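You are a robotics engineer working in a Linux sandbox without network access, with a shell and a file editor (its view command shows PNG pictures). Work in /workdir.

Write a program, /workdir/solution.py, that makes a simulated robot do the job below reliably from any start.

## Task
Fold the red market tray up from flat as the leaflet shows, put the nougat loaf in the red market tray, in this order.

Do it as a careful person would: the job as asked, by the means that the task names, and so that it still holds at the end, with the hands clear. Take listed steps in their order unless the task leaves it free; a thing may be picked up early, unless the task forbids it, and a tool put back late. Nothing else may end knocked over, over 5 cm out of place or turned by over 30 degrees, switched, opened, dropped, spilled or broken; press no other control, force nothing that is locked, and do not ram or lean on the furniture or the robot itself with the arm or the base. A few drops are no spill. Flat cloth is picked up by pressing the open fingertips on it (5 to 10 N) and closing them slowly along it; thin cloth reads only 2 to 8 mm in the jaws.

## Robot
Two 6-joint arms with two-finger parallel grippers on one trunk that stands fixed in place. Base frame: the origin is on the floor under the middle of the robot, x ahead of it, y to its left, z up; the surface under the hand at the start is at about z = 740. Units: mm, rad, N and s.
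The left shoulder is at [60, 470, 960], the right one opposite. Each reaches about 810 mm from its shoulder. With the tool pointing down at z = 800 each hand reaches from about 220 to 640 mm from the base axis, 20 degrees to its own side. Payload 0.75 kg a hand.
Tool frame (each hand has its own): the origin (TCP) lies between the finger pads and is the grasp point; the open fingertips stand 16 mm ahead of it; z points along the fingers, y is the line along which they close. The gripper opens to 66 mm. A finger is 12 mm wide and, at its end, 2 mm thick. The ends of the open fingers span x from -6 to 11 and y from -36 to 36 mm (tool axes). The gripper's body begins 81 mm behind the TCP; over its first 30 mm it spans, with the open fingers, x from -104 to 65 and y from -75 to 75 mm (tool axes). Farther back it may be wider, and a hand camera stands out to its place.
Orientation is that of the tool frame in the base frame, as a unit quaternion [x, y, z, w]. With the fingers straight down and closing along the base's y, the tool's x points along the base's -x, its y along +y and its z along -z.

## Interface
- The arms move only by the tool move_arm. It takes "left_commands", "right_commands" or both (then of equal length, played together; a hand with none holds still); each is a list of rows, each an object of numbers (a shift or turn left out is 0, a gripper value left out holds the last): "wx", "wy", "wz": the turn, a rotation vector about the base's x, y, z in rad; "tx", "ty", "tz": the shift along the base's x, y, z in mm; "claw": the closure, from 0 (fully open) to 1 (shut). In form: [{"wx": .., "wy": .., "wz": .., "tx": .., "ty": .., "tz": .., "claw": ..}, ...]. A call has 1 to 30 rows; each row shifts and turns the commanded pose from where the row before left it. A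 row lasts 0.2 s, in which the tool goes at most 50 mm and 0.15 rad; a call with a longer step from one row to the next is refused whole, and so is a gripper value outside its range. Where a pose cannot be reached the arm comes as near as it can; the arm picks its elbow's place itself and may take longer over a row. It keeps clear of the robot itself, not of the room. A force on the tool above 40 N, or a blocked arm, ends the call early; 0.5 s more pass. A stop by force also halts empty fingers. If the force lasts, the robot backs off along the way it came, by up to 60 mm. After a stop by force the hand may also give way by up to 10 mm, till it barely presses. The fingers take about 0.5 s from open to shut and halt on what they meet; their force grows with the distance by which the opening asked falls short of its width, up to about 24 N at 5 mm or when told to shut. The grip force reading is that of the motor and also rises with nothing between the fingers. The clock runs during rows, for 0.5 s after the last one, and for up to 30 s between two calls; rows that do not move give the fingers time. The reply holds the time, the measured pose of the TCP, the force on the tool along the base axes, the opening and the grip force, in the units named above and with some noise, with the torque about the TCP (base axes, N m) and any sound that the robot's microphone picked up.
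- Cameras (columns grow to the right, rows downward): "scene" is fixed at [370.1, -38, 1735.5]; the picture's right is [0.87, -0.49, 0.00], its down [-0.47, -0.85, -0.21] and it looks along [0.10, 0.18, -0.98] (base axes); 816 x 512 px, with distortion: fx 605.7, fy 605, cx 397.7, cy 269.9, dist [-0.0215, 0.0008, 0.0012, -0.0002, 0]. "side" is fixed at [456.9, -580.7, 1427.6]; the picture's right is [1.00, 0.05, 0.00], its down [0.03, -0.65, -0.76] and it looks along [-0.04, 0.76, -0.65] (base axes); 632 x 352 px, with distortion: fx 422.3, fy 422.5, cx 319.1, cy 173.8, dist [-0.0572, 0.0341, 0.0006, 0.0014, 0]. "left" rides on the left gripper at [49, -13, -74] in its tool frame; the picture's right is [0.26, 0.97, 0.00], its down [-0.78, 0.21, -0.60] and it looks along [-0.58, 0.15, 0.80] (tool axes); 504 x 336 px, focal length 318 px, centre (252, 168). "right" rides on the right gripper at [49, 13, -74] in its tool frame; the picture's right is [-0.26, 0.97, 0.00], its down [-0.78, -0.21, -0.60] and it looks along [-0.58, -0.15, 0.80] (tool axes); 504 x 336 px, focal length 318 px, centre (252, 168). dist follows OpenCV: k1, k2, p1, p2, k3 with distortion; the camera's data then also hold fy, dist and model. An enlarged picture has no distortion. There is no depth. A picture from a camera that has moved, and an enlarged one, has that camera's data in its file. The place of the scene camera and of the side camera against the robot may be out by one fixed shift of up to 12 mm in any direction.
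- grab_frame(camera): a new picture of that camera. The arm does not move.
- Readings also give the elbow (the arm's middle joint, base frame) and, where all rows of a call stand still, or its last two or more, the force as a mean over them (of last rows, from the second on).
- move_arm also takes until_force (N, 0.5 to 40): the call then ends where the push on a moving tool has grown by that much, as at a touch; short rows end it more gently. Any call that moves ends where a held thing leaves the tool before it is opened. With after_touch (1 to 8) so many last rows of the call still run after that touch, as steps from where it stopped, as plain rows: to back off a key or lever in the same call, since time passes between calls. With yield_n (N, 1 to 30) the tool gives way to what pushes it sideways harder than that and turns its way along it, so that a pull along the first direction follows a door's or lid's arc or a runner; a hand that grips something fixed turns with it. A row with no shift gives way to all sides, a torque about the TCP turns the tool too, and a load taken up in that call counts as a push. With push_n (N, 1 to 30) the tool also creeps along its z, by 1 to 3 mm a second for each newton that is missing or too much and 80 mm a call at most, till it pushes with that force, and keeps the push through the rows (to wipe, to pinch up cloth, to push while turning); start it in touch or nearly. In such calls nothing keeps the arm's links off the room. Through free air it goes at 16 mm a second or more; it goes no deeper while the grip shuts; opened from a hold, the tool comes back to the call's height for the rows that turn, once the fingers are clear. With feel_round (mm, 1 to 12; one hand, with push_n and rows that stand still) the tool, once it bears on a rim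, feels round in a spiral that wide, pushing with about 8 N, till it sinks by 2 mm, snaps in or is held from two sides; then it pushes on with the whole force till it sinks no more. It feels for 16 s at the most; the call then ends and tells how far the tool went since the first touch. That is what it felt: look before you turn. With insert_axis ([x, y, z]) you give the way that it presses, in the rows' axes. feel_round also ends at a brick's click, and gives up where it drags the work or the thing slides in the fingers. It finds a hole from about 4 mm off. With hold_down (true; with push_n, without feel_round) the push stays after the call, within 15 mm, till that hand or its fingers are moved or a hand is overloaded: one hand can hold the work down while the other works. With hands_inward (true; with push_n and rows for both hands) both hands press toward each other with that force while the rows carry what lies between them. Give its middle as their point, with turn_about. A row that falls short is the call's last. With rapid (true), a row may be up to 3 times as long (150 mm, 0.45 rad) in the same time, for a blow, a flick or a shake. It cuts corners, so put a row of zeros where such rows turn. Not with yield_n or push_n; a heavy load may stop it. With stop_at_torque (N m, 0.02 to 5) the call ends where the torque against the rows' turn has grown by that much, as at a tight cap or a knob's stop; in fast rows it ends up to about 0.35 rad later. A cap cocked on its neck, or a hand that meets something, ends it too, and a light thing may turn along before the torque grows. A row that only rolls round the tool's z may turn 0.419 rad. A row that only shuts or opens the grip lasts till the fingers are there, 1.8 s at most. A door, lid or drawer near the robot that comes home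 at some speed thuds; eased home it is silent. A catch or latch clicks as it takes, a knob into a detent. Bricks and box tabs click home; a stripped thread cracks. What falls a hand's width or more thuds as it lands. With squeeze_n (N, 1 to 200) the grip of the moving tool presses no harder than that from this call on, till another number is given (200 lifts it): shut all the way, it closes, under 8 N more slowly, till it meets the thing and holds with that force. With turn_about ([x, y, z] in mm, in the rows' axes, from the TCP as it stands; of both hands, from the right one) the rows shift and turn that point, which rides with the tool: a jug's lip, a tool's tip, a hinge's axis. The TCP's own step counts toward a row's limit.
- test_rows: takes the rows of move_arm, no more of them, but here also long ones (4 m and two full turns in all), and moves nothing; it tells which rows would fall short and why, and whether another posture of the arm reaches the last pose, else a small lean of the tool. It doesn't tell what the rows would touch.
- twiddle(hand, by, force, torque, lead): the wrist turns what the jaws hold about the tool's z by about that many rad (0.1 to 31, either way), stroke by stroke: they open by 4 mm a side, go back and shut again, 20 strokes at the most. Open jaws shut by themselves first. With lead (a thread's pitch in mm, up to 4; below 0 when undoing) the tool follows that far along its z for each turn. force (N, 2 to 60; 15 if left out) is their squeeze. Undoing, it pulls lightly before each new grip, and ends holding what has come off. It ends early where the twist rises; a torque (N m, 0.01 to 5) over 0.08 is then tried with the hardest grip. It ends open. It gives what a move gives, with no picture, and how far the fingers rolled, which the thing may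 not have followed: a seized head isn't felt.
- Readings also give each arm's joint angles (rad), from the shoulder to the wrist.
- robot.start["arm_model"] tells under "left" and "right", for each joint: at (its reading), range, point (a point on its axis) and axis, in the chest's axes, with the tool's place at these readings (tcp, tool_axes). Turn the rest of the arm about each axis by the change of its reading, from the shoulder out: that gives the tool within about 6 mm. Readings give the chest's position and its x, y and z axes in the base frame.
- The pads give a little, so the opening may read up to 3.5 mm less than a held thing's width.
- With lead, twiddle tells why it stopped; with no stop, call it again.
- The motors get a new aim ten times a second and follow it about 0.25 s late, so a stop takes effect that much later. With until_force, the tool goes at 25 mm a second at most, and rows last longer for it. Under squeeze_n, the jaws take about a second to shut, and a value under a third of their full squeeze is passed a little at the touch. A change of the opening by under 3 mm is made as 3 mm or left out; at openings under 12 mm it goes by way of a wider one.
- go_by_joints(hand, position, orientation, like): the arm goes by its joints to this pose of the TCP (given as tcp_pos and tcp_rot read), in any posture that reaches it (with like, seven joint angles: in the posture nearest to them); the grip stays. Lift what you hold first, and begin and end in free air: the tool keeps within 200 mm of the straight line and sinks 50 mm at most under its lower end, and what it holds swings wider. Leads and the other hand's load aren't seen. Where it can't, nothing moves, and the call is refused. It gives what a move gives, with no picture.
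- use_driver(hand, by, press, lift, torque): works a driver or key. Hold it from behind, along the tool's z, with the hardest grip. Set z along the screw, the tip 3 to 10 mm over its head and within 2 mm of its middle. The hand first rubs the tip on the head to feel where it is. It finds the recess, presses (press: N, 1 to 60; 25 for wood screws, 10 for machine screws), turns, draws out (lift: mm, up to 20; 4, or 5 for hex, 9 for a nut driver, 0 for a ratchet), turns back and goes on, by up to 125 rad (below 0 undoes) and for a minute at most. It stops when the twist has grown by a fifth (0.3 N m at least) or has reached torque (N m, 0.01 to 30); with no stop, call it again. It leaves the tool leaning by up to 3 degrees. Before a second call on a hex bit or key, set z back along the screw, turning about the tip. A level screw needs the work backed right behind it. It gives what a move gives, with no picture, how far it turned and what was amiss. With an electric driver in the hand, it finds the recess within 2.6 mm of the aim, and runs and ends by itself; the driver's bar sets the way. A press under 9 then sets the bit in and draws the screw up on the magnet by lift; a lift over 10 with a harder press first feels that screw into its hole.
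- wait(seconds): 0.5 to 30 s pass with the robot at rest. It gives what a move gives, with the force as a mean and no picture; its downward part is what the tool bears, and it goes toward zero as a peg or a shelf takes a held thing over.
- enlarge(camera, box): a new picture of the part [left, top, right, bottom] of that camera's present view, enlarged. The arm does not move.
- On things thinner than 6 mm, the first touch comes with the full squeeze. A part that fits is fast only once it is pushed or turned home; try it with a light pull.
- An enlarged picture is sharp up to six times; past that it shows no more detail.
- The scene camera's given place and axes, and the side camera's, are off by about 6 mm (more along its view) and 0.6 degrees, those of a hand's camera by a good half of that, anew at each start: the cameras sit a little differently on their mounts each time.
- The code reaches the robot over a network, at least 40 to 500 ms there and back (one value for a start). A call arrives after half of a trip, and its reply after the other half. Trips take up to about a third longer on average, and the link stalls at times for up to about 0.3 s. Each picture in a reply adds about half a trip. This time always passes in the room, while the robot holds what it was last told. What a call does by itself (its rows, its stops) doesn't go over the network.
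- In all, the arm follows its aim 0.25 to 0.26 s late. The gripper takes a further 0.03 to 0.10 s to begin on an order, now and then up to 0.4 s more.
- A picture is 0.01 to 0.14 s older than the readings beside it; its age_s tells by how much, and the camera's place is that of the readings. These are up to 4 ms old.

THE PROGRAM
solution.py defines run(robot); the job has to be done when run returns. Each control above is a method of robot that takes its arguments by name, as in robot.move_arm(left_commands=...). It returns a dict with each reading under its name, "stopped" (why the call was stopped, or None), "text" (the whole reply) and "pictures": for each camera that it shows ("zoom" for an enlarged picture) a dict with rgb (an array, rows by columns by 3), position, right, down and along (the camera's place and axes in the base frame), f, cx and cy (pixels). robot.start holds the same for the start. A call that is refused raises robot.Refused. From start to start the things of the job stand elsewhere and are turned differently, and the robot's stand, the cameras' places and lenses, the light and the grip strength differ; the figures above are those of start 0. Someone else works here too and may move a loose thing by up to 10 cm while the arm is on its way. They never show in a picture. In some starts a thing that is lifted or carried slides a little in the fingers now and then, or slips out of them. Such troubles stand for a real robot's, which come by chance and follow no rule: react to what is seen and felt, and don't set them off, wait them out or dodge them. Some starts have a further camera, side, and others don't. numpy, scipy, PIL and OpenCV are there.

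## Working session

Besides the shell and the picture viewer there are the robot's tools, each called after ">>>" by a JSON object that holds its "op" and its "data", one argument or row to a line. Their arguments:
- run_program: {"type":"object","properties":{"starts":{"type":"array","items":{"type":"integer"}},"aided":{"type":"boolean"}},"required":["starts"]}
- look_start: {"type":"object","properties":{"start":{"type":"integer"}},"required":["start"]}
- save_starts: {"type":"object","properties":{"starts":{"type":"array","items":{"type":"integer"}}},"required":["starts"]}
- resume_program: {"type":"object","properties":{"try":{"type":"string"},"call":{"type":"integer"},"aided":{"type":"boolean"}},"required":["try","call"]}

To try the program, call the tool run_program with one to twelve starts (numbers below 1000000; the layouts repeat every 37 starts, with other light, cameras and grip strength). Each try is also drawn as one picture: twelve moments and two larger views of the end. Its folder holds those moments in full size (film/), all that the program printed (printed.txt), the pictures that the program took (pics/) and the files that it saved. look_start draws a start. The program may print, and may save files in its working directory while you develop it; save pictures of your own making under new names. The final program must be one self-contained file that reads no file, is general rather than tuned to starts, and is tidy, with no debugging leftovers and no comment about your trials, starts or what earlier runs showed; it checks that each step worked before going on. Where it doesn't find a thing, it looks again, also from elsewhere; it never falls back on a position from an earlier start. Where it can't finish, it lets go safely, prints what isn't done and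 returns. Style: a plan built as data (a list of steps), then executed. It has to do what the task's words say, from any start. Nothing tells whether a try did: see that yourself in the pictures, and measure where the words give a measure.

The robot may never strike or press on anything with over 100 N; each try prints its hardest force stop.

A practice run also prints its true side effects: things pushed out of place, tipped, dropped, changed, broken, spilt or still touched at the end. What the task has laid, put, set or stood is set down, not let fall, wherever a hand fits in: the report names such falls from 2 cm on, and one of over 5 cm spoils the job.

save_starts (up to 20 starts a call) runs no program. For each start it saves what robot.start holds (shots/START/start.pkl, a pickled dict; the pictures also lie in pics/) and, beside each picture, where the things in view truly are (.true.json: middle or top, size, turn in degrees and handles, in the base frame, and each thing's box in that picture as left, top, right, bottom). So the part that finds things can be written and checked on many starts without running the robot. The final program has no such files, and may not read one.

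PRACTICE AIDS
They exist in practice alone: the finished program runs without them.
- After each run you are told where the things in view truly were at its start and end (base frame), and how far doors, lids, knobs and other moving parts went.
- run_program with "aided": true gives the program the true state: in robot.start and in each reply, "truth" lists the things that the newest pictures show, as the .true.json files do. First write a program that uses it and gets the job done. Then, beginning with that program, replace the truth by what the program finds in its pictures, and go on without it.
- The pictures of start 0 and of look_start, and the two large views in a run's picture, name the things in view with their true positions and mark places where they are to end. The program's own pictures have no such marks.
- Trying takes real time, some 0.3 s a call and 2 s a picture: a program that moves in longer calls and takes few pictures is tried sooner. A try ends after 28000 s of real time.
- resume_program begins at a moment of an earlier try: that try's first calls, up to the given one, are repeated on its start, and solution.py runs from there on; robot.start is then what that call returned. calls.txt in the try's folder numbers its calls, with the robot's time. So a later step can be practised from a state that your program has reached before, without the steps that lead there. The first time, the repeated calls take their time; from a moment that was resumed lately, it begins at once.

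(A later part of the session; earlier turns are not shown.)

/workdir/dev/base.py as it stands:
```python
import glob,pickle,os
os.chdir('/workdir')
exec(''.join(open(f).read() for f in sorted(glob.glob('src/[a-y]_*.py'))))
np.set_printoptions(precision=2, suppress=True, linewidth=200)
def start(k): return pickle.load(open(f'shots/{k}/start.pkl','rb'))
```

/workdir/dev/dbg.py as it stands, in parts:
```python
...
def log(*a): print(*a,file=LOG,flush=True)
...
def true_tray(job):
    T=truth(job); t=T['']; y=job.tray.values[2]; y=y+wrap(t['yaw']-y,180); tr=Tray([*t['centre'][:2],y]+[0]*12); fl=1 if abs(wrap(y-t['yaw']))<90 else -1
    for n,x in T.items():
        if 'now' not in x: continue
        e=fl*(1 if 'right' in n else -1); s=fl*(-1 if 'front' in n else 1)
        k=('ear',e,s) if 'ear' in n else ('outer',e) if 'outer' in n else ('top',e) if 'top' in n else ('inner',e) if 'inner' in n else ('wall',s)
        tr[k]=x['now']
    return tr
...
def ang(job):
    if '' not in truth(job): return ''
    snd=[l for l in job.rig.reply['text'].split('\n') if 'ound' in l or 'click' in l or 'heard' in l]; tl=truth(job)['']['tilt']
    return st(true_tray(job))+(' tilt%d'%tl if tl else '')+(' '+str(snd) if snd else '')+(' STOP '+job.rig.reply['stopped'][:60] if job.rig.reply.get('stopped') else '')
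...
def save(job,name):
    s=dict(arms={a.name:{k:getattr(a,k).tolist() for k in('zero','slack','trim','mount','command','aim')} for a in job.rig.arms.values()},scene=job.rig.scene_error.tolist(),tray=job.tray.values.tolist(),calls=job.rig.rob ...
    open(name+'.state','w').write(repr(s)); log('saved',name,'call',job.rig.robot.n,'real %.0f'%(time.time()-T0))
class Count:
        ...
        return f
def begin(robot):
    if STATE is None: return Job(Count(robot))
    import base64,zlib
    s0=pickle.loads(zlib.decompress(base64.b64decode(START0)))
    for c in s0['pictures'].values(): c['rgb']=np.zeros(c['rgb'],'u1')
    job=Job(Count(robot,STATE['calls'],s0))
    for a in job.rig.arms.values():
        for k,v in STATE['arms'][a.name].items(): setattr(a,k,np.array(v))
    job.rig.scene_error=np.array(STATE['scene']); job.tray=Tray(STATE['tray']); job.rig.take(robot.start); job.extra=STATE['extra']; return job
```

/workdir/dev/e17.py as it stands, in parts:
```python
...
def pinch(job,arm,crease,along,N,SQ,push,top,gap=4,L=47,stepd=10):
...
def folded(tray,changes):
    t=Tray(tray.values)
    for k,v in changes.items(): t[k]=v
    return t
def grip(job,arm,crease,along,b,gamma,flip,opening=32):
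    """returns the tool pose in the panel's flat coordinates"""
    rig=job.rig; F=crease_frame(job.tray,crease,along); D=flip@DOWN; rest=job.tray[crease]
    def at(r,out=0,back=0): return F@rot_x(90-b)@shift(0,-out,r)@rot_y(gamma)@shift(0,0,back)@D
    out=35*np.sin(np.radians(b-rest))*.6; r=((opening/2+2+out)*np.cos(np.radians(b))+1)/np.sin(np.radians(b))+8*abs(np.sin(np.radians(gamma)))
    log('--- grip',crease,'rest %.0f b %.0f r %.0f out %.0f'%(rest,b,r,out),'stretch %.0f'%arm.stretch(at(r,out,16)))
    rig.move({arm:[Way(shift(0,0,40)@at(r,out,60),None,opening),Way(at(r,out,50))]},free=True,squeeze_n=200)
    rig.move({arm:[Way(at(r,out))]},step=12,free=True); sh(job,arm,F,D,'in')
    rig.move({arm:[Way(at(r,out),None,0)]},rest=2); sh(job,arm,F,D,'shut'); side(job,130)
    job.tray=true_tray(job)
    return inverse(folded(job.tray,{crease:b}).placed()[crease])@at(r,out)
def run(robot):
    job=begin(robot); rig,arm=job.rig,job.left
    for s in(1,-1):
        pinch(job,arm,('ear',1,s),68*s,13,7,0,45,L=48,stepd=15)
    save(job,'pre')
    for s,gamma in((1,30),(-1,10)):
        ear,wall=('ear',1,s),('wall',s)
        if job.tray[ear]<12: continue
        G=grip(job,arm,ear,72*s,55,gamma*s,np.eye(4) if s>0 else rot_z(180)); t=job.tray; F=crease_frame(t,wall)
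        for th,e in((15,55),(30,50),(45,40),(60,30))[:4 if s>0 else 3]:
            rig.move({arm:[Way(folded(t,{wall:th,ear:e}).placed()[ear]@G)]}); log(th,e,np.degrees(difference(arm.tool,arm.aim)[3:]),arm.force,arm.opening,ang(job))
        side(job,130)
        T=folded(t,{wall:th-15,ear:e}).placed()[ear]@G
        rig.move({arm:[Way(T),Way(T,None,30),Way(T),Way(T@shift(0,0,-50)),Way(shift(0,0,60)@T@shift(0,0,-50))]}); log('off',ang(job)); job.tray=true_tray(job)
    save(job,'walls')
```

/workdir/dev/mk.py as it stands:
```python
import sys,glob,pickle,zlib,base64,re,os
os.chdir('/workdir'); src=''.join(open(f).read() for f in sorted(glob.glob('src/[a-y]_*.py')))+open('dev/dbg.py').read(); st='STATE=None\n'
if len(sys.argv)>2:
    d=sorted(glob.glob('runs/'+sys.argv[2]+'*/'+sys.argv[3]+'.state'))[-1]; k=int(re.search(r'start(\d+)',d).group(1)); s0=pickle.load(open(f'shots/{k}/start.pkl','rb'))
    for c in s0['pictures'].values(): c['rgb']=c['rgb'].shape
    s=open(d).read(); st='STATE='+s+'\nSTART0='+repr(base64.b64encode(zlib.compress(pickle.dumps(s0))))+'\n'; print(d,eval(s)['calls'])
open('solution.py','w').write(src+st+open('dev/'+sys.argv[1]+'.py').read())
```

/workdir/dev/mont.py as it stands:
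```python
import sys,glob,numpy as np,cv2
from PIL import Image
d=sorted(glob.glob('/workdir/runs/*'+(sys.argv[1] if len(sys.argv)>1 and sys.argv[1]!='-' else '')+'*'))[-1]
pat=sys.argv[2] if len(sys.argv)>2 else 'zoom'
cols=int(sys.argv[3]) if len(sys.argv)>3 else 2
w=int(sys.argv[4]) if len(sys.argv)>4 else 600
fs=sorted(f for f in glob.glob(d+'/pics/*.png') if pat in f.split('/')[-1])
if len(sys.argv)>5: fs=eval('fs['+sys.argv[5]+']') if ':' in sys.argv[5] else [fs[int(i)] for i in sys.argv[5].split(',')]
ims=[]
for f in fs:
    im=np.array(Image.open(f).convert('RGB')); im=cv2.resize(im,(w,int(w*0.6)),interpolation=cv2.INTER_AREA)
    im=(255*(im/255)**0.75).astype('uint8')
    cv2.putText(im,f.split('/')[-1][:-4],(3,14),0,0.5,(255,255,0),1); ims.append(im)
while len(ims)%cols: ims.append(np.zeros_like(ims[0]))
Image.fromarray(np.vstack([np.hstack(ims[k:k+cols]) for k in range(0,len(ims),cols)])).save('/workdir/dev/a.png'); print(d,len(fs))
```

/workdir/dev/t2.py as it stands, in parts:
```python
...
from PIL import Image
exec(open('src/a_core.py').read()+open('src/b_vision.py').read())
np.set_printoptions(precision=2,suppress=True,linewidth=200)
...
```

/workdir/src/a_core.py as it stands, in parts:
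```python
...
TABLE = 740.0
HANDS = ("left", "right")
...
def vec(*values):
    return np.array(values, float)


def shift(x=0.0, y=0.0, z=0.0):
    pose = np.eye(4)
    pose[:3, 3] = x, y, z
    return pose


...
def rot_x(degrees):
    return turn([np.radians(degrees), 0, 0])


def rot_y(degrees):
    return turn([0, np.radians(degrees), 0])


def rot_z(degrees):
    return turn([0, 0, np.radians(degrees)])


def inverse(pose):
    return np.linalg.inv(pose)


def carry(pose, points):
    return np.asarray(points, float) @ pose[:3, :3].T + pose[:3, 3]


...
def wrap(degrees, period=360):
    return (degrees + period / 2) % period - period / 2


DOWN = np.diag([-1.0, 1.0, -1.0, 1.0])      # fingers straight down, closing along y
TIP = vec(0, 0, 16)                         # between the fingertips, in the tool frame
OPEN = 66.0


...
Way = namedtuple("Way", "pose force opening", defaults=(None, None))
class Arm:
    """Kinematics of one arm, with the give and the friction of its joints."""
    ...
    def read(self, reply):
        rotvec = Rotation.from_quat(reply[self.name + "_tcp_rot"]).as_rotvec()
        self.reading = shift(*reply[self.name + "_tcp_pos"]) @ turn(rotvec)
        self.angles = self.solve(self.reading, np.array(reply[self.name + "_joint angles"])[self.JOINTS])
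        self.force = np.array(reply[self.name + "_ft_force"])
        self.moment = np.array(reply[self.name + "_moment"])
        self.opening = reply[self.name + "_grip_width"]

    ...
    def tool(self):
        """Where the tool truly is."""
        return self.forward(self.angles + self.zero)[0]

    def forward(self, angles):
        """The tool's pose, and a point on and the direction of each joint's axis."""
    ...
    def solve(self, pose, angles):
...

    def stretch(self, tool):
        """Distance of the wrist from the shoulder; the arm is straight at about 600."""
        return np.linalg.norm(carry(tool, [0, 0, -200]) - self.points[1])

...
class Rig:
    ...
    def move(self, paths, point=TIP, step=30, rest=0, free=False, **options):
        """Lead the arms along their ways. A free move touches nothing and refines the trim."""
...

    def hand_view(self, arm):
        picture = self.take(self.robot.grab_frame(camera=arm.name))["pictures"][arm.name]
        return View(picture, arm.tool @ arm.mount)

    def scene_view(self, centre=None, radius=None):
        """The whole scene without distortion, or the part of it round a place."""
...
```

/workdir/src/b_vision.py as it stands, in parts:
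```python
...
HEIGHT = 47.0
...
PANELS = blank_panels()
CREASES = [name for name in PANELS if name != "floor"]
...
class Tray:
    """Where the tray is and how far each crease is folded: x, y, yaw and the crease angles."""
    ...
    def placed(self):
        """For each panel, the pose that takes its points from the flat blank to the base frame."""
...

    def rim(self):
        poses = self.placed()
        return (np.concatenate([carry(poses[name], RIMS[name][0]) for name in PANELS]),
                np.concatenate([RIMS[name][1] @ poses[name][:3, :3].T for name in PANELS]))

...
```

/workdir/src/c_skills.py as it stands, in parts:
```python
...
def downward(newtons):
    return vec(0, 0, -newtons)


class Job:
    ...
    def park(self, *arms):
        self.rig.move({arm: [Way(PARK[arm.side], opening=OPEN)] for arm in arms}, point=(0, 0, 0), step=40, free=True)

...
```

View /workdir/dev/a.png

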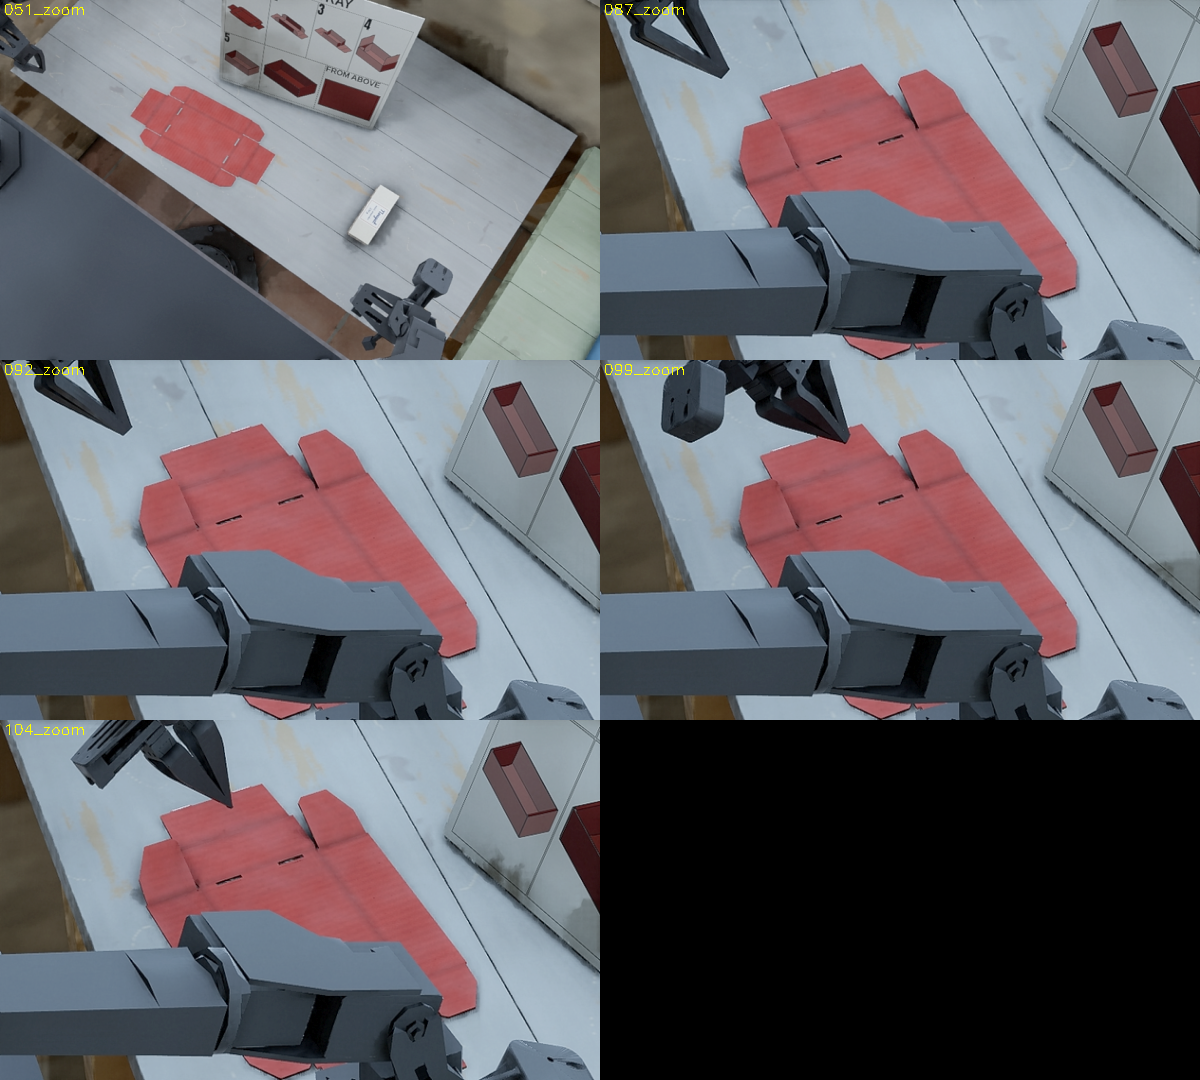

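```bash
cd /workdir && python3 - <<'EOF'
s=open('src/a_core.py').read()
s=s.replace('''    def stretch(self, tool):''','''    def posture(self, tool):
        """The joint angles for a pose, with the elbow up and the wrist bent forward."""
        x, y, _ = carry(tool, WRIST) - self.points[1]
        angles = vec(-np.arctan2(y, x), 0.3, 1.3, 0, 1.3, 0)
        upright = self.forward(angles)[0]
        upright[:3, 3] += carry(tool, WRIST) - carry(upright, WRIST)
        angles = self.solve(upright, angles)
        now, _, axes = self.forward(np.r_[angles[:3], 0, 0, 0])
        basis = np.transpose([axes[3], axes[4], np.cross(axes[3], axes[4])])
        angles[3:] = Rotation.from_matrix(basis.T @ tool[:3, :3] @ now[:3, :3].T @ basis).as_euler("XYX")
        return self.solve(tool, angles)

    def stretch(self, tool):''')
s=s.replace("carry(tool, [0, 0, -200]) - self.points[1])","carry(tool, WRIST) - self.points[1])")
s=s.replace("OPEN = 66.0\n","WRIST = vec(0, 0, -200)                     # where the wrist's axes meet\nOPEN = 66.0\n")
s=s.replace('''    def hand_view(self, arm):''','''    def travel(self, goals, opening=None, **options):
        """Take the fingertips to these poses through free air, joint by joint."""
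        paths = {}
        for arm, pose in goals.items():
            start, end = arm.angles + arm.zero, arm.posture(pose @ shift(*-TIP))
            sweep = np.abs(end - start) @ vec(11, 11, 9, 7, 7, 7)
            paths[arm] = [Way(arm.forward(angles)[0] @ shift(*TIP), opening=opening)
                          for angles in np.linspace(start, end, int(sweep / 1.5) + 2)[1:]]
        return self.move(paths, step=40, free=True, **options)

    def hand_view(self, arm):''')
open('src/a_core.py','w').write(s)
exec(open('/workdir/dev/base.py').read())
st=start(1); rng=np.random.default_rng(0)
for n in HANDS:
    a=Arm(n,st); w=0
    for i in range(200):
        q=vec(a.side*rng.uniform(0,1.3),rng.uniform(-.2,.8),rng.uniform(.8,2.2),rng.uniform(-2,2),rng.uniform(.3,2),rng.uniform(-3,3)); T=a.forward(q)[0]
        w=max(w,np.abs(a.posture(T)-q).max())
    print(n,w,a.home)
s=open('dev/e17.py').read()
s=s.replace("rig.move({arm:[Way(shift(0,0,40)@at(r,out,60),None,opening),Way(at(r,out,50))]},free=True,squeeze_n=200)","rig.travel({arm:at(r,out,70)},opening,squeeze_n=200); log(arm.posture(at(r,out,16)))")
s=s.replace('''    for s in(1,-1):
        pinch(job,arm,('ear',1,s),68*s,13,7,0,45,L=48,stepd=15)
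    save(job,'pre')
    for s,gamma in((1,30),(-1,10)):''','''    for s,gamma in((-1,20),):''').replace("[:4 if s>0 else 3]","")
open('dev/e17.py','w').write(s)
EOF
python3 dev/mk.py e17 026 pre
```

```text
left 8.7501767498388e-06 [ 0.93  0.39  1.27 -0.    1.5   0.92]
right 1.6305430705854107e-05 [ 0.69  0.06  1.62 -0.    1.47  0.69]
runs/026_start1/pre.state 62
```

>>> {"op": "resume_program", "data": {
  "try": "runs/026_start1",
  "call": 62,
  "aided": true
}}

```text
start 1: the program ran to its end; ended at 142 s after 10 calls; force stops 0; side effects: none; picture: runs/027_start1/film.png
truly, at the start (base frame, mm): red market tray middle [423.0, 8.0, 741.0], turned 100.0 degrees; nougat loaf middle [489.0, -341.0, 757.0], turned -178.0 degrees; red market tray inside top [419.0, 7.0, 742.0], turned 100.0 degrees; red market tray right back ear middle [331.0, 104.0, 741.0], turned to 0.0 degrees (shut 90.0, open 0.0); red market tray right outer wall middle [403.0, 121.0, 741.0], turned to 0.0 degrees (shut 90.0, open 0.0); red market tray right wall top middle [398.0, 146.0, 741.0], turned to -0.0 degrees (shut 90.0, open 0.0); red market tray right inner wall middle [394.0, 171.0, 741.0], turned to -0.0 degrees (shut 90.0, open 0.0); red market tray back wall middle [348.0, -5.0, 741.0], turned to -0.0 degrees (shut 90.0, open 0.0); red market tray right front ear middle [476.0, 130.0, 741.0], turned to 0.0 degrees (shut 90.0, open 0.0); red market tray front wall middle [497.0, 21.0, 741.0], turned to -0.0 degrees (shut 90.0, open 0.0); red market tray left back ear middle [370.0, -114.0, 741.0], turned to 0.0 degrees (shut 90.0, open 0.0); red market tray left inner wall middle [452.0, -155.0, 741.0], turned to -0.0 degrees (shut 90.0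, open 0.0); red market tray left wall top middle [448.0, -130.0, 741.0], turned to -0.0 degrees (shut 90.0, open 0.0); red market tray left outer wall middle [443.0, -105.0, 741.0], turned to 0.0 degrees (shut 90.0, open 0.0); red market tray left front ear middle [515.0, -88.0, 741.0], turned to -0.0 degrees (shut 90.0, open 0.0); leaflet middle [714.0, 13.0, 873.0], turned -74.0 degrees
truly, at the end (base frame, mm): red market tray middle [406.0, 87.0, 741.0], turned 95.0 degrees; nougat loaf middle [489.0, -341.0, 757.0], turned -178.0 degrees; red market tray inside top [402.0, 87.0, 742.0], turned 95.0 degrees; red market tray right front ear middle [469.0, 203.0, 748.0], turned to 18.7 degrees (shut 90.0, open 0.0); red market tray right inner wall middle [391.0, 252.0, 741.0], turned to 0.0 degrees (shut 90.0, open 0.0); red market tray right wall top middle [393.0, 227.0, 741.0], turned to 0.0 degrees (shut 90.0, open 0.0); red market tray right outer wall middle [395.0, 201.0, 741.0], turned to -0.0 degrees (shut 90.0, open 0.0); red market tray right back ear middle [322.0, 188.0, 750.0], turned to 24.0 degrees (shut 90.0, open 0.0); red market tray front wall middle [481.0, 94.0, 741.0], turned to -0.0 degrees (shut 90.0, open 0.0); red market tray back wall middle [331.0, 80.0, 741.0], turned to -0.0 degrees (shut 90.0, open 0.0); red market tray left front ear middle [490.0, -16.0, 741.0], turned to 0.4 degrees (shut 90.0, open 0.0); red market tray left outer wall middle [417.0, -27.0, 741.0], turned to 0.0 degrees (shut 90.0, open 0.0); red market tray left back ear middle [343.0, -30.0, 741.0], turned to 0.4 degrees (shut 90.0, open 0.0); red market tray left wall top middle [419.0, -53.0, 741.0], turned to -0.0 degrees (shut 90.0, open 0.0); leaflet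 middle [714.0, 14.0, 873.0], turned -74.0 degrees; red market tray left inner wall middle [422.0, -78.0, 741.0], turned to -0.1 degrees (shut 90.0, open 0.0)
truly, parts that move: red market tray right back ear turns from 90 (shut) to 0 (open) degrees: 0 at the start, 0 to 53.6 on the way, 24 at the end; red market tray right outer wall turns from 90 (shut) to 0 (open) degrees: 0 at the start, 0 to 0.1 on the way, -0 at the end; red market tray right wall top turns from 90 (shut) to 0 (open) degrees: -0 at the start, -0 to -0 on the way, 0 at the end; red market tray right inner wall turns from 90 (shut) to 0 (open) degrees: -0 at the start, -0 to -0 on the way, 0 at the end; red market tray back wall turns from 90 (shut) to 0 (open) degrees: -0 at the start, -0 to 0.3 on the way, -0 at the end; red market tray right front ear turns from 90 (shut) to 0 (open) degrees: 0 at the start, 0 to 52.4 on the way, 18.7 at the end; red market tray front wall turns from 90 (shut) to 0 (open) degrees: -0 at the start, -0 to 0.5 on the way, -0 at the end; red market tray left back ear turns from 90 (shut) to 0 (open) degrees: 0 at the start, 0 to 0.4 on the way, 0.4 at the end
```

```bash
cd /workdir && dev/L; python3 dev/mont.py - zoom 2 500 -2:
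```

```text
runs/027_start1/
--- grip ('ear', 1, -1) rest 23 b 55 r 24 out 11 stretch 491
[ 0.2  0.8  1.4  0.7  1.2 -0.2]
in [  0.8 -22.4  14.7] rot [ 35.  -19.2  -6. ] F [-3  0  1] M -0.04 w 32.1 g 0.1 @414,103/96 e++=24 e+-=5
shut [  1.5 -23.5  12.5] rot [ 34.7 -19.4  -6. ] F [1 0 1] M 0.05 w 0.0 g 25.7 @410,93/94 e++=24 e+-=15
15 55 [ 0.3  0.5 -0.3] [ 6.  -1.8 -3.6] 0.0 @410,92/94 e++=24 e+-=16
30 50 [ 0.4  0.5 -0.3] [ 5.5 -1.5 -3. ] 0.0 @410,92/94 e++=24 e+-=16
45 40 [ 0.4  0.3 -0.2] [ 1.6 -0.2  2.6] 0.0 @410,92/94 e++=24 e+-=16
60 30 [ 0.6  0.2 -0. ] [ 0.3 -0.7  1.5] 0.0 @410,92/94 e++=24 e+-=16
off @406,87/95 e++=24 e+-=19
saved walls call 72 real 40
/workdir/runs/027_start1 2
```

View /workdir/dev/a.png

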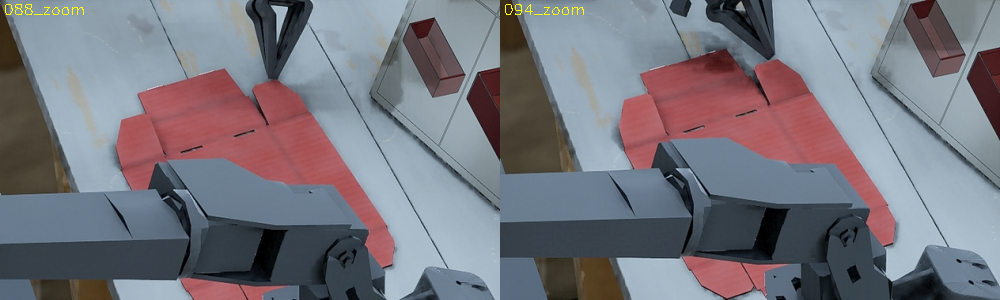

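```bash
cd /workdir && python3 - <<'EOF'
s=open('dev/e17.py').read()
s=s.replace("out=35*np.sin(np.radians(b-rest))*.6; r=((opening/2+2+out)*np.cos(np.radians(b))+1)/np.sin(np.radians(b))+8*abs(np.sin(np.radians(gamma)))",
"out=0; opening=min(66,2*(48*np.sin(np.radians(b-rest))+7)); r=((opening/2+2)*np.cos(np.radians(b))+0)/np.sin(np.radians(b))+8*abs(np.sin(np.radians(gamma)))")
s=s.replace("for s,gamma in((-1,20),):","for s,gamma in((-1,10),):")
s=s.replace("G=grip(job,arm,ear,72*s,55,gamma*s","G=grip(job,arm,ear,70*s,55,gamma*s")
open('dev/e17.py','w').write(s)
EOF
python3 dev/mk.py e17 026 pre
```

```text
runs/026_start1/pre.state 62
```

>>> {"op": "resume_program", "data": {
  "try": "runs/026_start1",
  "call": 62,
  "aided": true
}}

```text
start 1: the program ran to its end; ended at 143 s after 10 calls; force stops 0; side effects: none; picture: runs/028_start1/film.png
truly, at the start (base frame, mm): red market tray middle [423.0, 8.0, 741.0], turned 100.0 degrees; nougat loaf middle [489.0, -341.0, 757.0], turned -178.0 degrees; red market tray inside top [419.0, 7.0, 742.0], turned 100.0 degrees; red market tray right back ear middle [331.0, 104.0, 741.0], turned to 0.0 degrees (shut 90.0, open 0.0); red market tray right outer wall middle [403.0, 121.0, 741.0], turned to 0.0 degrees (shut 90.0, open 0.0); red market tray right wall top middle [398.0, 146.0, 741.0], turned to -0.0 degrees (shut 90.0, open 0.0); red market tray right inner wall middle [394.0, 171.0, 741.0], turned to -0.0 degrees (shut 90.0, open 0.0); red market tray back wall middle [348.0, -5.0, 741.0], turned to -0.0 degrees (shut 90.0, open 0.0); red market tray right front ear middle [476.0, 130.0, 741.0], turned to 0.0 degrees (shut 90.0, open 0.0); red market tray front wall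 middle [497.0, 21.0, 741.0], turned to -0.0 degrees (shut 90.0, open 0.0); red market tray left back ear middle [370.0, -114.0, 741.0], turned to 0.0 degrees (shut 90.0, open 0.0); red market tray left inner wall middle [452.0, -155.0, 741.0], turned to -0.0 degrees (shut 90.0, open 0.0); red market tray left wall top middle [448.0, -130.0, 741.0], turned to -0.0 degrees (shut 90.0, open 0.0); red market tray left outer wall middle [443.0, -105.0, 741.0], turned to 0.0 degrees (shut 90.0, open 0.0); red market tray left front ear middle [515.0, -88.0, 741.0], turned to -0.0 degrees (shut 90.0, open 0.0); leaflet middle [714.0, 13.0, 873.0], turned -74.0 degrees
truly, at the end (base frame, mm): red market tray middle [432.0, 98.0, 741.0], turned 98.0 degrees; nougat loaf middle [489.0, -341.0, 757.0], turned -178.0 degrees; red market tray inside top [428.0, 98.0, 742.0], turned 98.0 degrees; red market tray right inner wall middle [409.0, 262.0, 742.0], turned to -0.0 degrees (shut 90.0, open 0.0); red market tray right front ear middle [484.0, 216.0, 758.0], turned to 22.6 degrees (shut 90.0, open 0.0); red market tray right wall top middle [412.0, 237.0, 742.0], turned to -0.0 degrees (shut 90.0, open 0.0); red market tray right outer wall middle [416.0, 212.0, 741.0], turned to 1.0 degrees (shut 90.0, open 0.0); red market tray right back ear middle [343.0, 196.0, 750.0], turned to 23.9 degrees (shut 90.0, open 0.0); red market tray front wall middle [505.0, 109.0, 751.0], turned to 25.5 degrees (shut 90.0, open 0.0); red market tray back wall middle [357.0, 88.0, 741.0], turned to -0.0 degrees (shut 90.0, open 0.0); red market tray left front ear middle [518.0, -1.0, 751.0], turned to 1.3 degrees (shut 90.0, open 0.0); red market tray left outer wall middle [448.0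, -15.0, 741.0], turned to 0.0 degrees (shut 90.0, open 0.0); red market tray left back ear middle [374.0, -22.0, 741.0], turned to 0.4 degrees (shut 90.0, open 0.0); red market tray left wall top middle [452.0, -41.0, 741.0], turned to 0.0 degrees (shut 90.0, open 0.0); red market tray left inner wall middle [455.0, -66.0, 741.0], turned to -0.0 degrees (shut 90.0, open 0.0); leaflet middle [714.0, 13.0, 873.0], turned -74.0 degrees
truly, parts that move: red market tray right back ear turns from 90 (shut) to 0 (open) degrees: 0 at the start, 0 to 24 on the way, 23.9 at the end; red market tray right outer wall turns from 90 (shut) to 0 (open) degrees: 0 at the start, 0 to 1.5 on the way, 1 at the end; red market tray right wall top turns from 90 (shut) to 0 (open) degrees: -0 at the start, -0 to -0 on the way, -0 at the end; red market tray right inner wall turns from 90 (shut) to 0 (open) degrees: -0 at the start, -0 to -0 on the way, -0 at the end; red market tray back wall turns from 90 (shut) to 0 (open) degrees: -0 at the start, -0 to -0 on the way, -0 at the end; red market tray right front ear turns from 90 (shut) to 0 (open) degrees: 0 at the start, 0 to 52.2 on the way, 22.6 at the end; red market tray front wall turns from 90 (shut) to 0 (open) degrees: -0 at the start, -0.4 to 55.6 on the way, 25.5 at the end; red market tray left back ear turns from 90 (shut) to 0 (open) degrees: 0 at the start, 0 to 0.4 on the way, 0.4 at the end
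```

```bash
cd /workdir && dev/L; python3 dev/mont.py - zoom 2 500 -2:
```

```text
runs/028_start1/
--- grip ('ear', 1, -1) rest 23 b 55 r 25 out 0 stretch 455
[ 0.3  0.7  1.6  0.8  0.9 -0.2]
in [ -0.1 -13.4  21.2] rot [35.2 -9.2 -3.1] F [-1 -1  0] M -0.02 w 65.9 g 0.1 @420,117/97 e++=24 e+-=23
shut [-0.1 -9.1 25.8] rot [35.8 -9.6 -3.6] F [ 3  0 10] M 0.37 w 1.4 g 32.9 @419,101/95 e++=24 e+-=49
15 55 [-0.8  0.2  0. ] [ 2.4 -1.4  3.7] 0.8 @421,103/97 e++=24 w-=14 e+-=52
30 50 [-1.   0.1 -0.1] [ 0.9 -0.5  5.9] 1.0 @424,102/97 e++=24 w-=28 e+-=46
45 40 [-1.1  0.2  0.2] [-1.5  1.8 12.6] 1.8 @428,100/98 e++=24 w-=42 e+-=31 tilt1
60 30 [-1.3  0.7  0.3] [-6.4  2.1 12.7] 1.8 @430,100/98 e++=24 w-=56 e+-=20 tilt1
off @432,98/98 e++=24 w-=26 e+-=23
saved walls call 72 real 13
/workdir/runs/028_start1 2
```

View /workdir/dev/a.png

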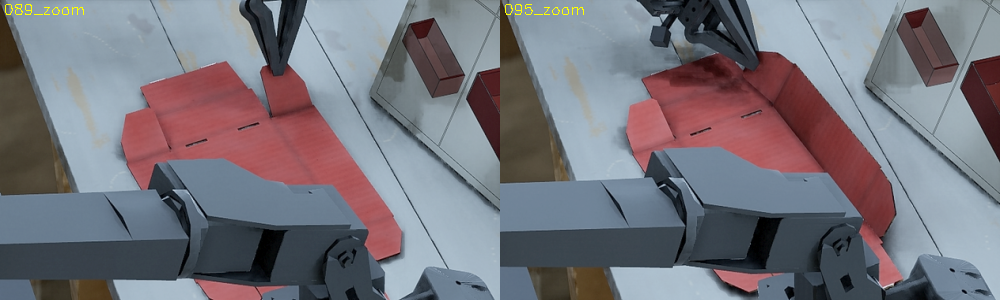

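```bash
cd /workdir && ls runs | tail -3
python3 - <<'EOF'
s=open('/workdir/src/a_core.py').read()
s=s.replace('''    def stretch(self, tool):''','''    def strain(self, pose):
        """How awkward it is to have the fingertips at a pose: up to 1 will do."""
        tool = pose @ shift(*-TIP)
        stretch = self.stretch(tool)
        if stretch > 585:
            return stretch / 400
        roll, bend, spin = np.abs(self.posture(tool)[3:])
        x, _, z = carry(tool, BODY).T
        return max((stretch - 480) / 85, (360 - stretch) / 120, (1 - bend) / 0.65, (bend - 1.6) / 0.5,
                   (roll - 1) / 1.0, (spin - 1.8) / 1.1, (TABLE + 40 - z.min()) / 32,
                   (70 - np.maximum(x - PLATFORM[0], z - PLATFORM[1]).min()) / 50,
                   ((x - 0.2 * (z - TABLE)).max() - BACK + 70) / 65)

    def stretch(self, tool):''')
s=s.replace("OPEN = 66.0\n",'''OPEN = 66.0
# Corners of the gripper's body in the tool frame: its rail and the cameras on either side.
BODY = np.array([(x, side * y, z) for x, y in ((15, 75), (-15, 75), (65, 22), (-104, 25))
                 for side in (1, -1) for z in (-81, -115)], float)
PLATFORM = (190.0, 835.0)                   # front edge and top of the robot's own platform
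BACK = 590.0                                # the hands keep this side of the table's back part
''')
open('/workdir/src/a_core.py','w').write(s)
s=open('/workdir/src/b_vision.py').read()
s=s.replace('''    def rim(self):''','''    def folded(self, angles):
        """The tray with some of its creases at other angles."""
        return Tray([*self.values[:3], *(angles.get(name, self[name]) for name in CREASES)])

    def crease(self, name, along=0.0):
        """A frame on a crease, so far along the tray's x or y: its y points to the parent panel."""
        parent, point, outward, _ = PANELS[name]
        point = point + along * np.abs(outward[[1, 0, 2]])
        return self.placed()[parent] @ shift(*point) @ rot_z(np.degrees(np.arctan2(outward[0], -outward[1])))

    def rim(self):''')
open('/workdir/src/b_vision.py','w').write(s)
EOF
cat > src/d_fold.py <<'EOF'


FLIPS = (DOWN, rot_z(180) @ DOWN)       # the two ways round that the jaws can stand


def sin(degrees):
    return np.sin(np.radians(degrees))


def cos(degrees):
    return np.cos(np.radians(degrees))


def easiest(arm, options):
    """Of options (choice, poses of the fingertips), the choice that strains the arm least."""
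    rated = [(max(map(arm.strain, poses)), i, choice) for i, (choice, poses) in enumerate(options)]
    strain, _, choice = min(rated)
    return choice, strain


def on_panel(frame, angle, out, pitch, flip):
    """Fingertips so far out from a crease, with the jaws parallel to its panel folded to the angle."""
    return frame @ rot_x(90 - angle) @ shift(0, 0, out) @ rot_y(pitch) @ flip


class Folder(Job):
    def rise(self, arm, height=100):
        """Lift the fingertips straight up, clear of everything on the table."""
        tips = arm.tool @ shift(*TIP)
        if tips[2, 3] < TABLE + height - 10:
            self.rig.move({arm: [Way(shift(0, 0, TABLE + height - tips[2, 3]) @ tips)]}, free=True)

    def approach(self, arm, pose, opening, back=60, squeeze=200):
        """Travel to a place behind the pose, along the fingers, and go in."""
        before = pose @ shift(0, 0, -back)
        self.rise(arm)
        self.rig.travel({arm: shift(0, 0, max(0, TABLE + 100 - before[2, 3])) @ before}, opening, squeeze_n=squeeze)
        self.rig.move({arm: [Way(before), Way(pose @ shift(0, 0, -back / 2))]}, free=True)
        self.rig.move({arm: [Way(pose)]}, step=12)

    def drag(self, arm, goal):
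        """Press the open fingertips on the tray's floor and slide it to the goal (x, y, yaw)."""
        start = self.tray.values[:3]
        change = np.r_[goal[:2] - start[:2], wrap(goal[2] - start[2], 180)]
        count = int(max(np.linalg.norm(change[:2]) / 15, abs(change[2]) / 5)) + 1
        places = [Tray(start + change * i / count).pose for i in range(count + 1)]

        def options():
            for u in (0, 45, -45):
                x, y, _ = carry(places[count // 2], vec(u, 0, 0)) - arm.points[1]
                heading = np.degrees(np.arctan2(y, x)) - start[2] - change[2] / 2
                for lean in (0, -15, -28):
                    hold = shift(u, 0, 1 + 7 * sin(-lean)) @ rot_z(heading) @ rot_y(lean) @ DOWN
                    yield hold, [places[0] @ hold, places[-1] @ hold]

        hold, strain = easiest(arm, options())
        self.note("drag", strain)
        self.approach(arm, places[0] @ hold, 56)
        pull = 2.5 * np.r_[change[:2], 0] / (np.linalg.norm(change[:2]) + 10)
        self.rig.move({arm: [Way(places[0] @ hold, downward(9))]
                       + [Way(place @ hold, downward(9) + pull) for place in places[1:]]}, rest=2)
        self.let_up(arm)
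        self.tray = Tray([*(start + change), *self.tray.values[3:]])

    def let_up(self, arm, opening=None):
        """Take the load off the fingertips where they are, then lift them."""
        tips = arm.tool @ shift(*TIP)
        arm.aim = arm.tool
        self.rig.move({arm: [Way(tips), Way(shift(0, 0, 3) @ tips, opening=opening), Way(shift(0, 0, 12) @ tips),
                             Way(shift(0, 0, TABLE + 100 - tips[2, 3]) @ tips)]})

    def pinch_up(self, arm, crease, along, length, press=13, squeeze=7, tilt=45):
        """Start a flat flap: one fingertip holds the card beside the crease, the other lifts the flap's edge."""
        def tips(roll):
            return self.tray.crease(crease, along) @ shift(0, OPEN / 2 - length - 5, -1) @ rot_x(roll)

        flip, strain = easiest(arm, ((flip, [tips(0) @ flip, tips(-tilt) @ flip]) for flip in FLIPS))
        self.note("pinch", strain)
        frame = self.tray.crease(crease, along)
        self.approach(arm, shift(0, 0, 10) @ tips(3) @ flip, OPEN)
        self.rig.move({arm: [Way(tips(3) @ flip), Way(tips(3) @ flip, downward(press))]}, step=4)
        for roll in np.arange(2.3, -1, -0.35):
            self.rig.move({arm: [Way(tips(roll) @ flip, downward(press))]})
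            if arm.moment @ frame[:3, 0] > -0.01 * press:
                break
        self.rig.move({arm: [Way(tips(roll) @ flip, downward(press), 44)]}, rest=5, squeeze_n=squeeze)
        self.note("pinched", roll, arm.opening)
        inner = vec(0, flip[1, 1] * arm.opening / 2, TIP[2])
        pivot = tips(roll) @ shift(0, arm.opening / 2, 0)
        self.rig.move({arm: [Way(pivot @ rot_x(-angle) @ flip, downward(press))
                             for angle in np.arange(0, tilt + 1, 2.5)]}, point=inner)
        self.note("tilted", arm.opening)
        self.let_up(arm, OPEN)

    def seize(self, arm, pose, opening):
        """Shut the jaws on the card at the pose."""
        self.approach(arm, pose, opening)
        self.rig.move({arm: [Way(pose, opening=0)]}, rest=2)
        self.note("seized", arm.opening, carry(inverse(pose), carry(arm.tool, TIP)))

    def release(self, arm, pose, opening=36):
        """Go to the pose, open the jaws there and draw the fingers off the card."""
        self.rig.move({arm: [Way(pose), Way(pose), Way(pose, opening=opening), Way(pose),
                             Way(pose @ shift(0, 0, -55))]})

    def lift_wall(self, arm, end, side, to=58):
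        """Raise a flat long wall by one of its ears, which stands up a little."""
        ear, wall = ("ear", end, side), ("wall", side)
        angle = np.clip(self.tray[ear] + 28, 50, 75)
        opening = min(OPEN, 2 * (48 * sin(angle - self.tray[ear]) + 9))

        def options():
            for flip in FLIPS:
                for pitch in (5, 15, 25):
                    out = (opening / 2 + 2) * cos(angle) / sin(angle) + 8 * sin(pitch)
                    path = [on_panel(self.tray.folded({wall: lift}).crease(ear, 70 * side), angle - lift / 6, out,
                                     pitch * side * end, flip) for lift in np.linspace(0, to, 13)]
                    yield path, path[::6]

        path, strain = easiest(arm, options())
        self.note("lift", strain)
        self.seize(arm, path[0], opening)
        self.rig.move({arm: [Way(pose) for pose in path[1:]]})
        self.note("lifted")
        self.release(arm, path[7])

    def bend_wall(self, arm, side, to):
        """Take a long wall that stands up a little by its faces and bend it to the angle."""
        wall = "wall", side
        rest = self.tray[wall]
        angle = np.clip(rest + 20, 55, 90)
        opening = min(OPEN, 2 * (HEIGHT * sin(abs(angle - rest)) + 10))

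        def options():
            for flip in FLIPS:
                for along in (0, 55, -55):
                    for pitch in (0, 25, -25):
                        out = max(12, (opening / 2 + 2) * cos(angle) / sin(angle)) + 8 * sin(abs(pitch))
                        grip = self.tray.crease(wall, along), out, pitch, flip
                        yield grip, [on_panel(grip[0], a, *grip[1:]) for a in (angle, (angle + to) / 2, to)]

        (frame, out, pitch, flip), strain = easiest(arm, options())
        self.note("bend", strain, out, pitch)
        self.seize(arm, on_panel(frame, angle, out, pitch, flip), opening)
        out = max(out, (carry(arm.tool, TIP)[2] - frame[2, 3]) / sin(angle) - 1)
        self.rig.move({arm: [Way(on_panel(frame, a, out, pitch, flip)) for a in np.linspace(angle, to, 12)]}, rest=1)
        self.note("bent", to)
        self.release(arm, on_panel(frame, to - 30, out, pitch, flip))
EOF
python3 - <<'EOF'
s=open('/workdir/dev/dbg.py').read()
s=s.replace("return Job(Count(robot))","return Dev(Count(robot))").replace("job=Job(Count(","job=Dev(Count(")
s=s.replace("def begin(robot):",'''class Dev(Folder):
    def note(s,tag,*a): log(tag,*[np.round(x,2) if not isinstance(x,str) else x for x in a],'|',ang(s))
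    def look(s,*a,**k): s.tray=true_tray(s); log('look',st(s.tray))
def begin(robot):''')
open('/workdir/dev/dbg.py','w').write(s)
EOF
cat > dev/e18.py <<'EOF'
def run(robot):
    job=begin(robot); rig,arm=job.rig,job.left; S=vec(400,120,95)
    for i in range(2): job.drag(arm,S); job.look()
    job.lift_wall(arm,1,1); job.look()
    for s in(1,-1):
        job.bend_wall(arm,s,95); job.look()
    for s in(1,-1):
        sp=95-job.tray['wall',s]; job.bend_wall(arm,s,88+sp); job.look()
    job.rise(arm); job.park(arm); side(job,200); job.rig.scene_view(job.tray.pose[:3,3],200); save(job,'walls')
EOF
python3 dev/mk.py e18 028 walls
```

```text
026_start1
027_start1
028_start1
runs/028_start1/walls.state 72
```

>>> {"op": "resume_program", "data": {
  "try": "runs/028_start1",
  "call": 72,
  "aided": true
}}

```text
start 1: the program ran to its end; ended at 286 s after 53 calls; force stops 0; side effects: none; picture: runs/029_start1/film.png
truly, at the start (base frame, mm): red market tray middle [423.0, 8.0, 741.0], turned 100.0 degrees; nougat loaf middle [489.0, -341.0, 757.0], turned -178.0 degrees; red market tray inside top [419.0, 7.0, 742.0], turned 100.0 degrees; red market tray right back ear middle [331.0, 104.0, 741.0], turned to 0.0 degrees (shut 90.0, open 0.0); red market tray right outer wall middle [403.0, 121.0, 741.0], turned to 0.0 degrees (shut 90.0, open 0.0); red market tray right wall top middle [398.0, 146.0, 741.0], turned to -0.0 degrees (shut 90.0, open 0.0); red market tray right inner wall middle [394.0, 171.0, 741.0], turned to -0.0 degrees (shut 90.0, open 0.0); red market tray back wall middle [348.0, -5.0, 741.0], turned to -0.0 degrees (shut 90.0, open 0.0); red market tray right front ear middle [476.0, 130.0, 741.0], turned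 to 0.0 degrees (shut 90.0, open 0.0); red market tray front wall middle [497.0, 21.0, 741.0], turned to -0.0 degrees (shut 90.0, open 0.0); red market tray left back ear middle [370.0, -114.0, 741.0], turned to 0.0 degrees (shut 90.0, open 0.0); red market tray left inner wall middle [452.0, -155.0, 741.0], turned to -0.0 degrees (shut 90.0, open 0.0); red market tray left wall top middle [448.0, -130.0, 741.0], turned to -0.0 degrees (shut 90.0, open 0.0); red market tray left outer wall middle [443.0, -105.0, 741.0], turned to 0.0 degrees (shut 90.0, open 0.0); red market tray left front ear middle [515.0, -88.0, 741.0], turned to -0.0 degrees (shut 90.0, open 0.0); leaflet middle [714.0, 13.0, 873.0], turned -74.0 degrees
truly, at the end (base frame, mm): red market tray middle [443.0, 89.0, 741.0], turned 94.0 degrees; nougat loaf middle [489.0, -341.0, 757.0], turned -178.0 degrees; red market tray inside top [439.0, 88.0, 742.0], turned 94.0 degrees; red market tray right back ear middle [369.0, 193.0, 759.0], turned to 24.2 degrees (shut 90.0, open 0.0); red market tray right inner wall middle [432.0, 254.0, 741.0], turned to 0.3 degrees (shut 90.0, open 0.0); red market tray right wall top middle [434.0, 229.0, 741.0], turned to 0.2 degrees (shut 90.0, open 0.0); red market tray right outer wall middle [436.0, 203.0, 741.0], turned to 0.0 degrees (shut 90.0, open 0.0); red market tray right front ear middle [502.0, 202.0, 759.0], turned to 22.5 degrees (shut 90.0, open 0.0); red market tray back wall middle [371.0, 84.0, 752.0], turned to 28.1 degrees (shut 90.0, open 0.0); red market tray front wall middle [516.0, 94.0, 753.0], turned to 30.2 degrees (shut 90.0, open 0.0); red market tray left back ear middle [380.0, -27.0, 751.0], turned to 0.1 degrees (shut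 90.0, open 0.0); red market tray left outer wall middle [451.0, -26.0, 741.0], turned to 0.6 degrees (shut 90.0, open 0.0); red market tray left front ear middle [522.0, -17.0, 752.0], turned to 0.3 degrees (shut 90.0, open 0.0); red market tray left wall top middle [453.0, -51.0, 742.0], turned to 0.7 degrees (shut 90.0, open 0.0); red market tray left inner wall middle [455.0, -77.0, 742.0], turned to 0.6 degrees (shut 90.0, open 0.0); leaflet middle [719.0, 3.0, 873.0], turned -74.0 degrees
truly, parts that move: red market tray right back ear turns from 90 (shut) to 0 (open) degrees: 0 at the start, 0 to 43.9 on the way, 24.2 at the end; red market tray right outer wall turns from 90 (shut) to 0 (open) degrees: 0 at the start, 0 to 1.5 on the way, 0 at the end; red market tray right wall top turns from 90 (shut) to 0 (open) degrees: -0 at the start, -0 to 0.7 on the way, 0.2 at the end; red market tray right inner wall turns from 90 (shut) to 0 (open) degrees: -0 at the start, -0 to 0.6 on the way, 0.3 at the end; red market tray back wall turns from 90 (shut) to 0 (open) degrees: -0 at the start, -0 to 68.1 on the way, 28.1 at the end; red market tray right front ear turns from 90 (shut) to 0 (open) degrees: 0 at the start, 0 to 52.2 on the way, 22.5 at the end; red market tray front wall turns from 90 (shut) to 0 (open) degrees: -0 at the start, -0.4 to 64.2 on the way, 30.2 at the end; red market tray left back ear turns from 90 (shut) to 0 (open) degrees: 0 at the start, 0 to 0.6 on the way, 0.1 at the end
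```

```bash
cd /workdir && dev/L; python3 dev/mont.py - zoom 2 600 -2:
```

```text
runs/029_start1/
drag 0.26 | @432,98/98 e++=24 w-=26 e+-=23
look @408,114/97 e++=24 w-=25 e+-=23
drag 0.21 | @408,114/97 e++=24 w-=25 e+-=23
look @408,115/97 e++=24 w-=25 e+-=23
lift 1.21 | @408,115/97 e++=24 w-=25 e+-=23
seized 1.8 [0.2 4.1 0.5] | @409,102/97 e++=44 w-=25 e+-=23
lifted | @405,104/95 w+=52 e++=41 w-=25 e+-=23 tilt1
look @409,104/95 w+=23 e++=25 w-=25 e+-=23
bend 0.97 27.89 25 | @409,104/95 w+=23 e++=25 w-=25 e+-=23
seized 2.7 [1.4 0.4 1.3] | @432,105/94 w+=35 e++=25 w-=25 e+-=23
bent 95 | @434,102/94 w+=68 e++=25 w-=25 e+-=23
look @434,102/94 w+=33 e++=25 w-=25 e+-=23
bend 1.4 27.89 25 | @434,102/94 w+=33 e++=25 w-=25 e+-=23
seized 2.8 [-1.5 -0.2  0.2] | @420,99/95 w+=32 e++=25 w-=34 e+-=23
bent 95 | @420,100/93 w+=32 e++=25 w-=64 e+-=23
look @419,100/92 w+=32 e++=25 w-=31 e+-=23
bend 1.52 24.38 -25 | @419,100/92 w+=32 e++=25 w-=31 e+-=23
seized 1.5 [-3.4  6.8  0.6] | @431,102/95 w+=50 e++=25 w-=31 e+-=23
bent 150.5 | @429,99/92 w+=63 e++=25 w-=31 e+-=23 o-=2 tilt2
look @443,89/94 w+=28 e++=24 w-=30 e+-=22
bend 1.62 22.21 0 | @443,89/94 w+=28 e++=24 w-=30 e+-=22
seized 0.0 [-11.1 186.3 -31.9] | @443,89/94 w+=28 e++=24 w-=30 e+-=22
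bent 152.8 | @443,89/94 w+=28 e++=24 w-=30 e+-=22
look @443,89/94 w+=28 e++=24 w-=30 e+-=22
saved walls call 125 real 91
/workdir/runs/029_start1 2
```

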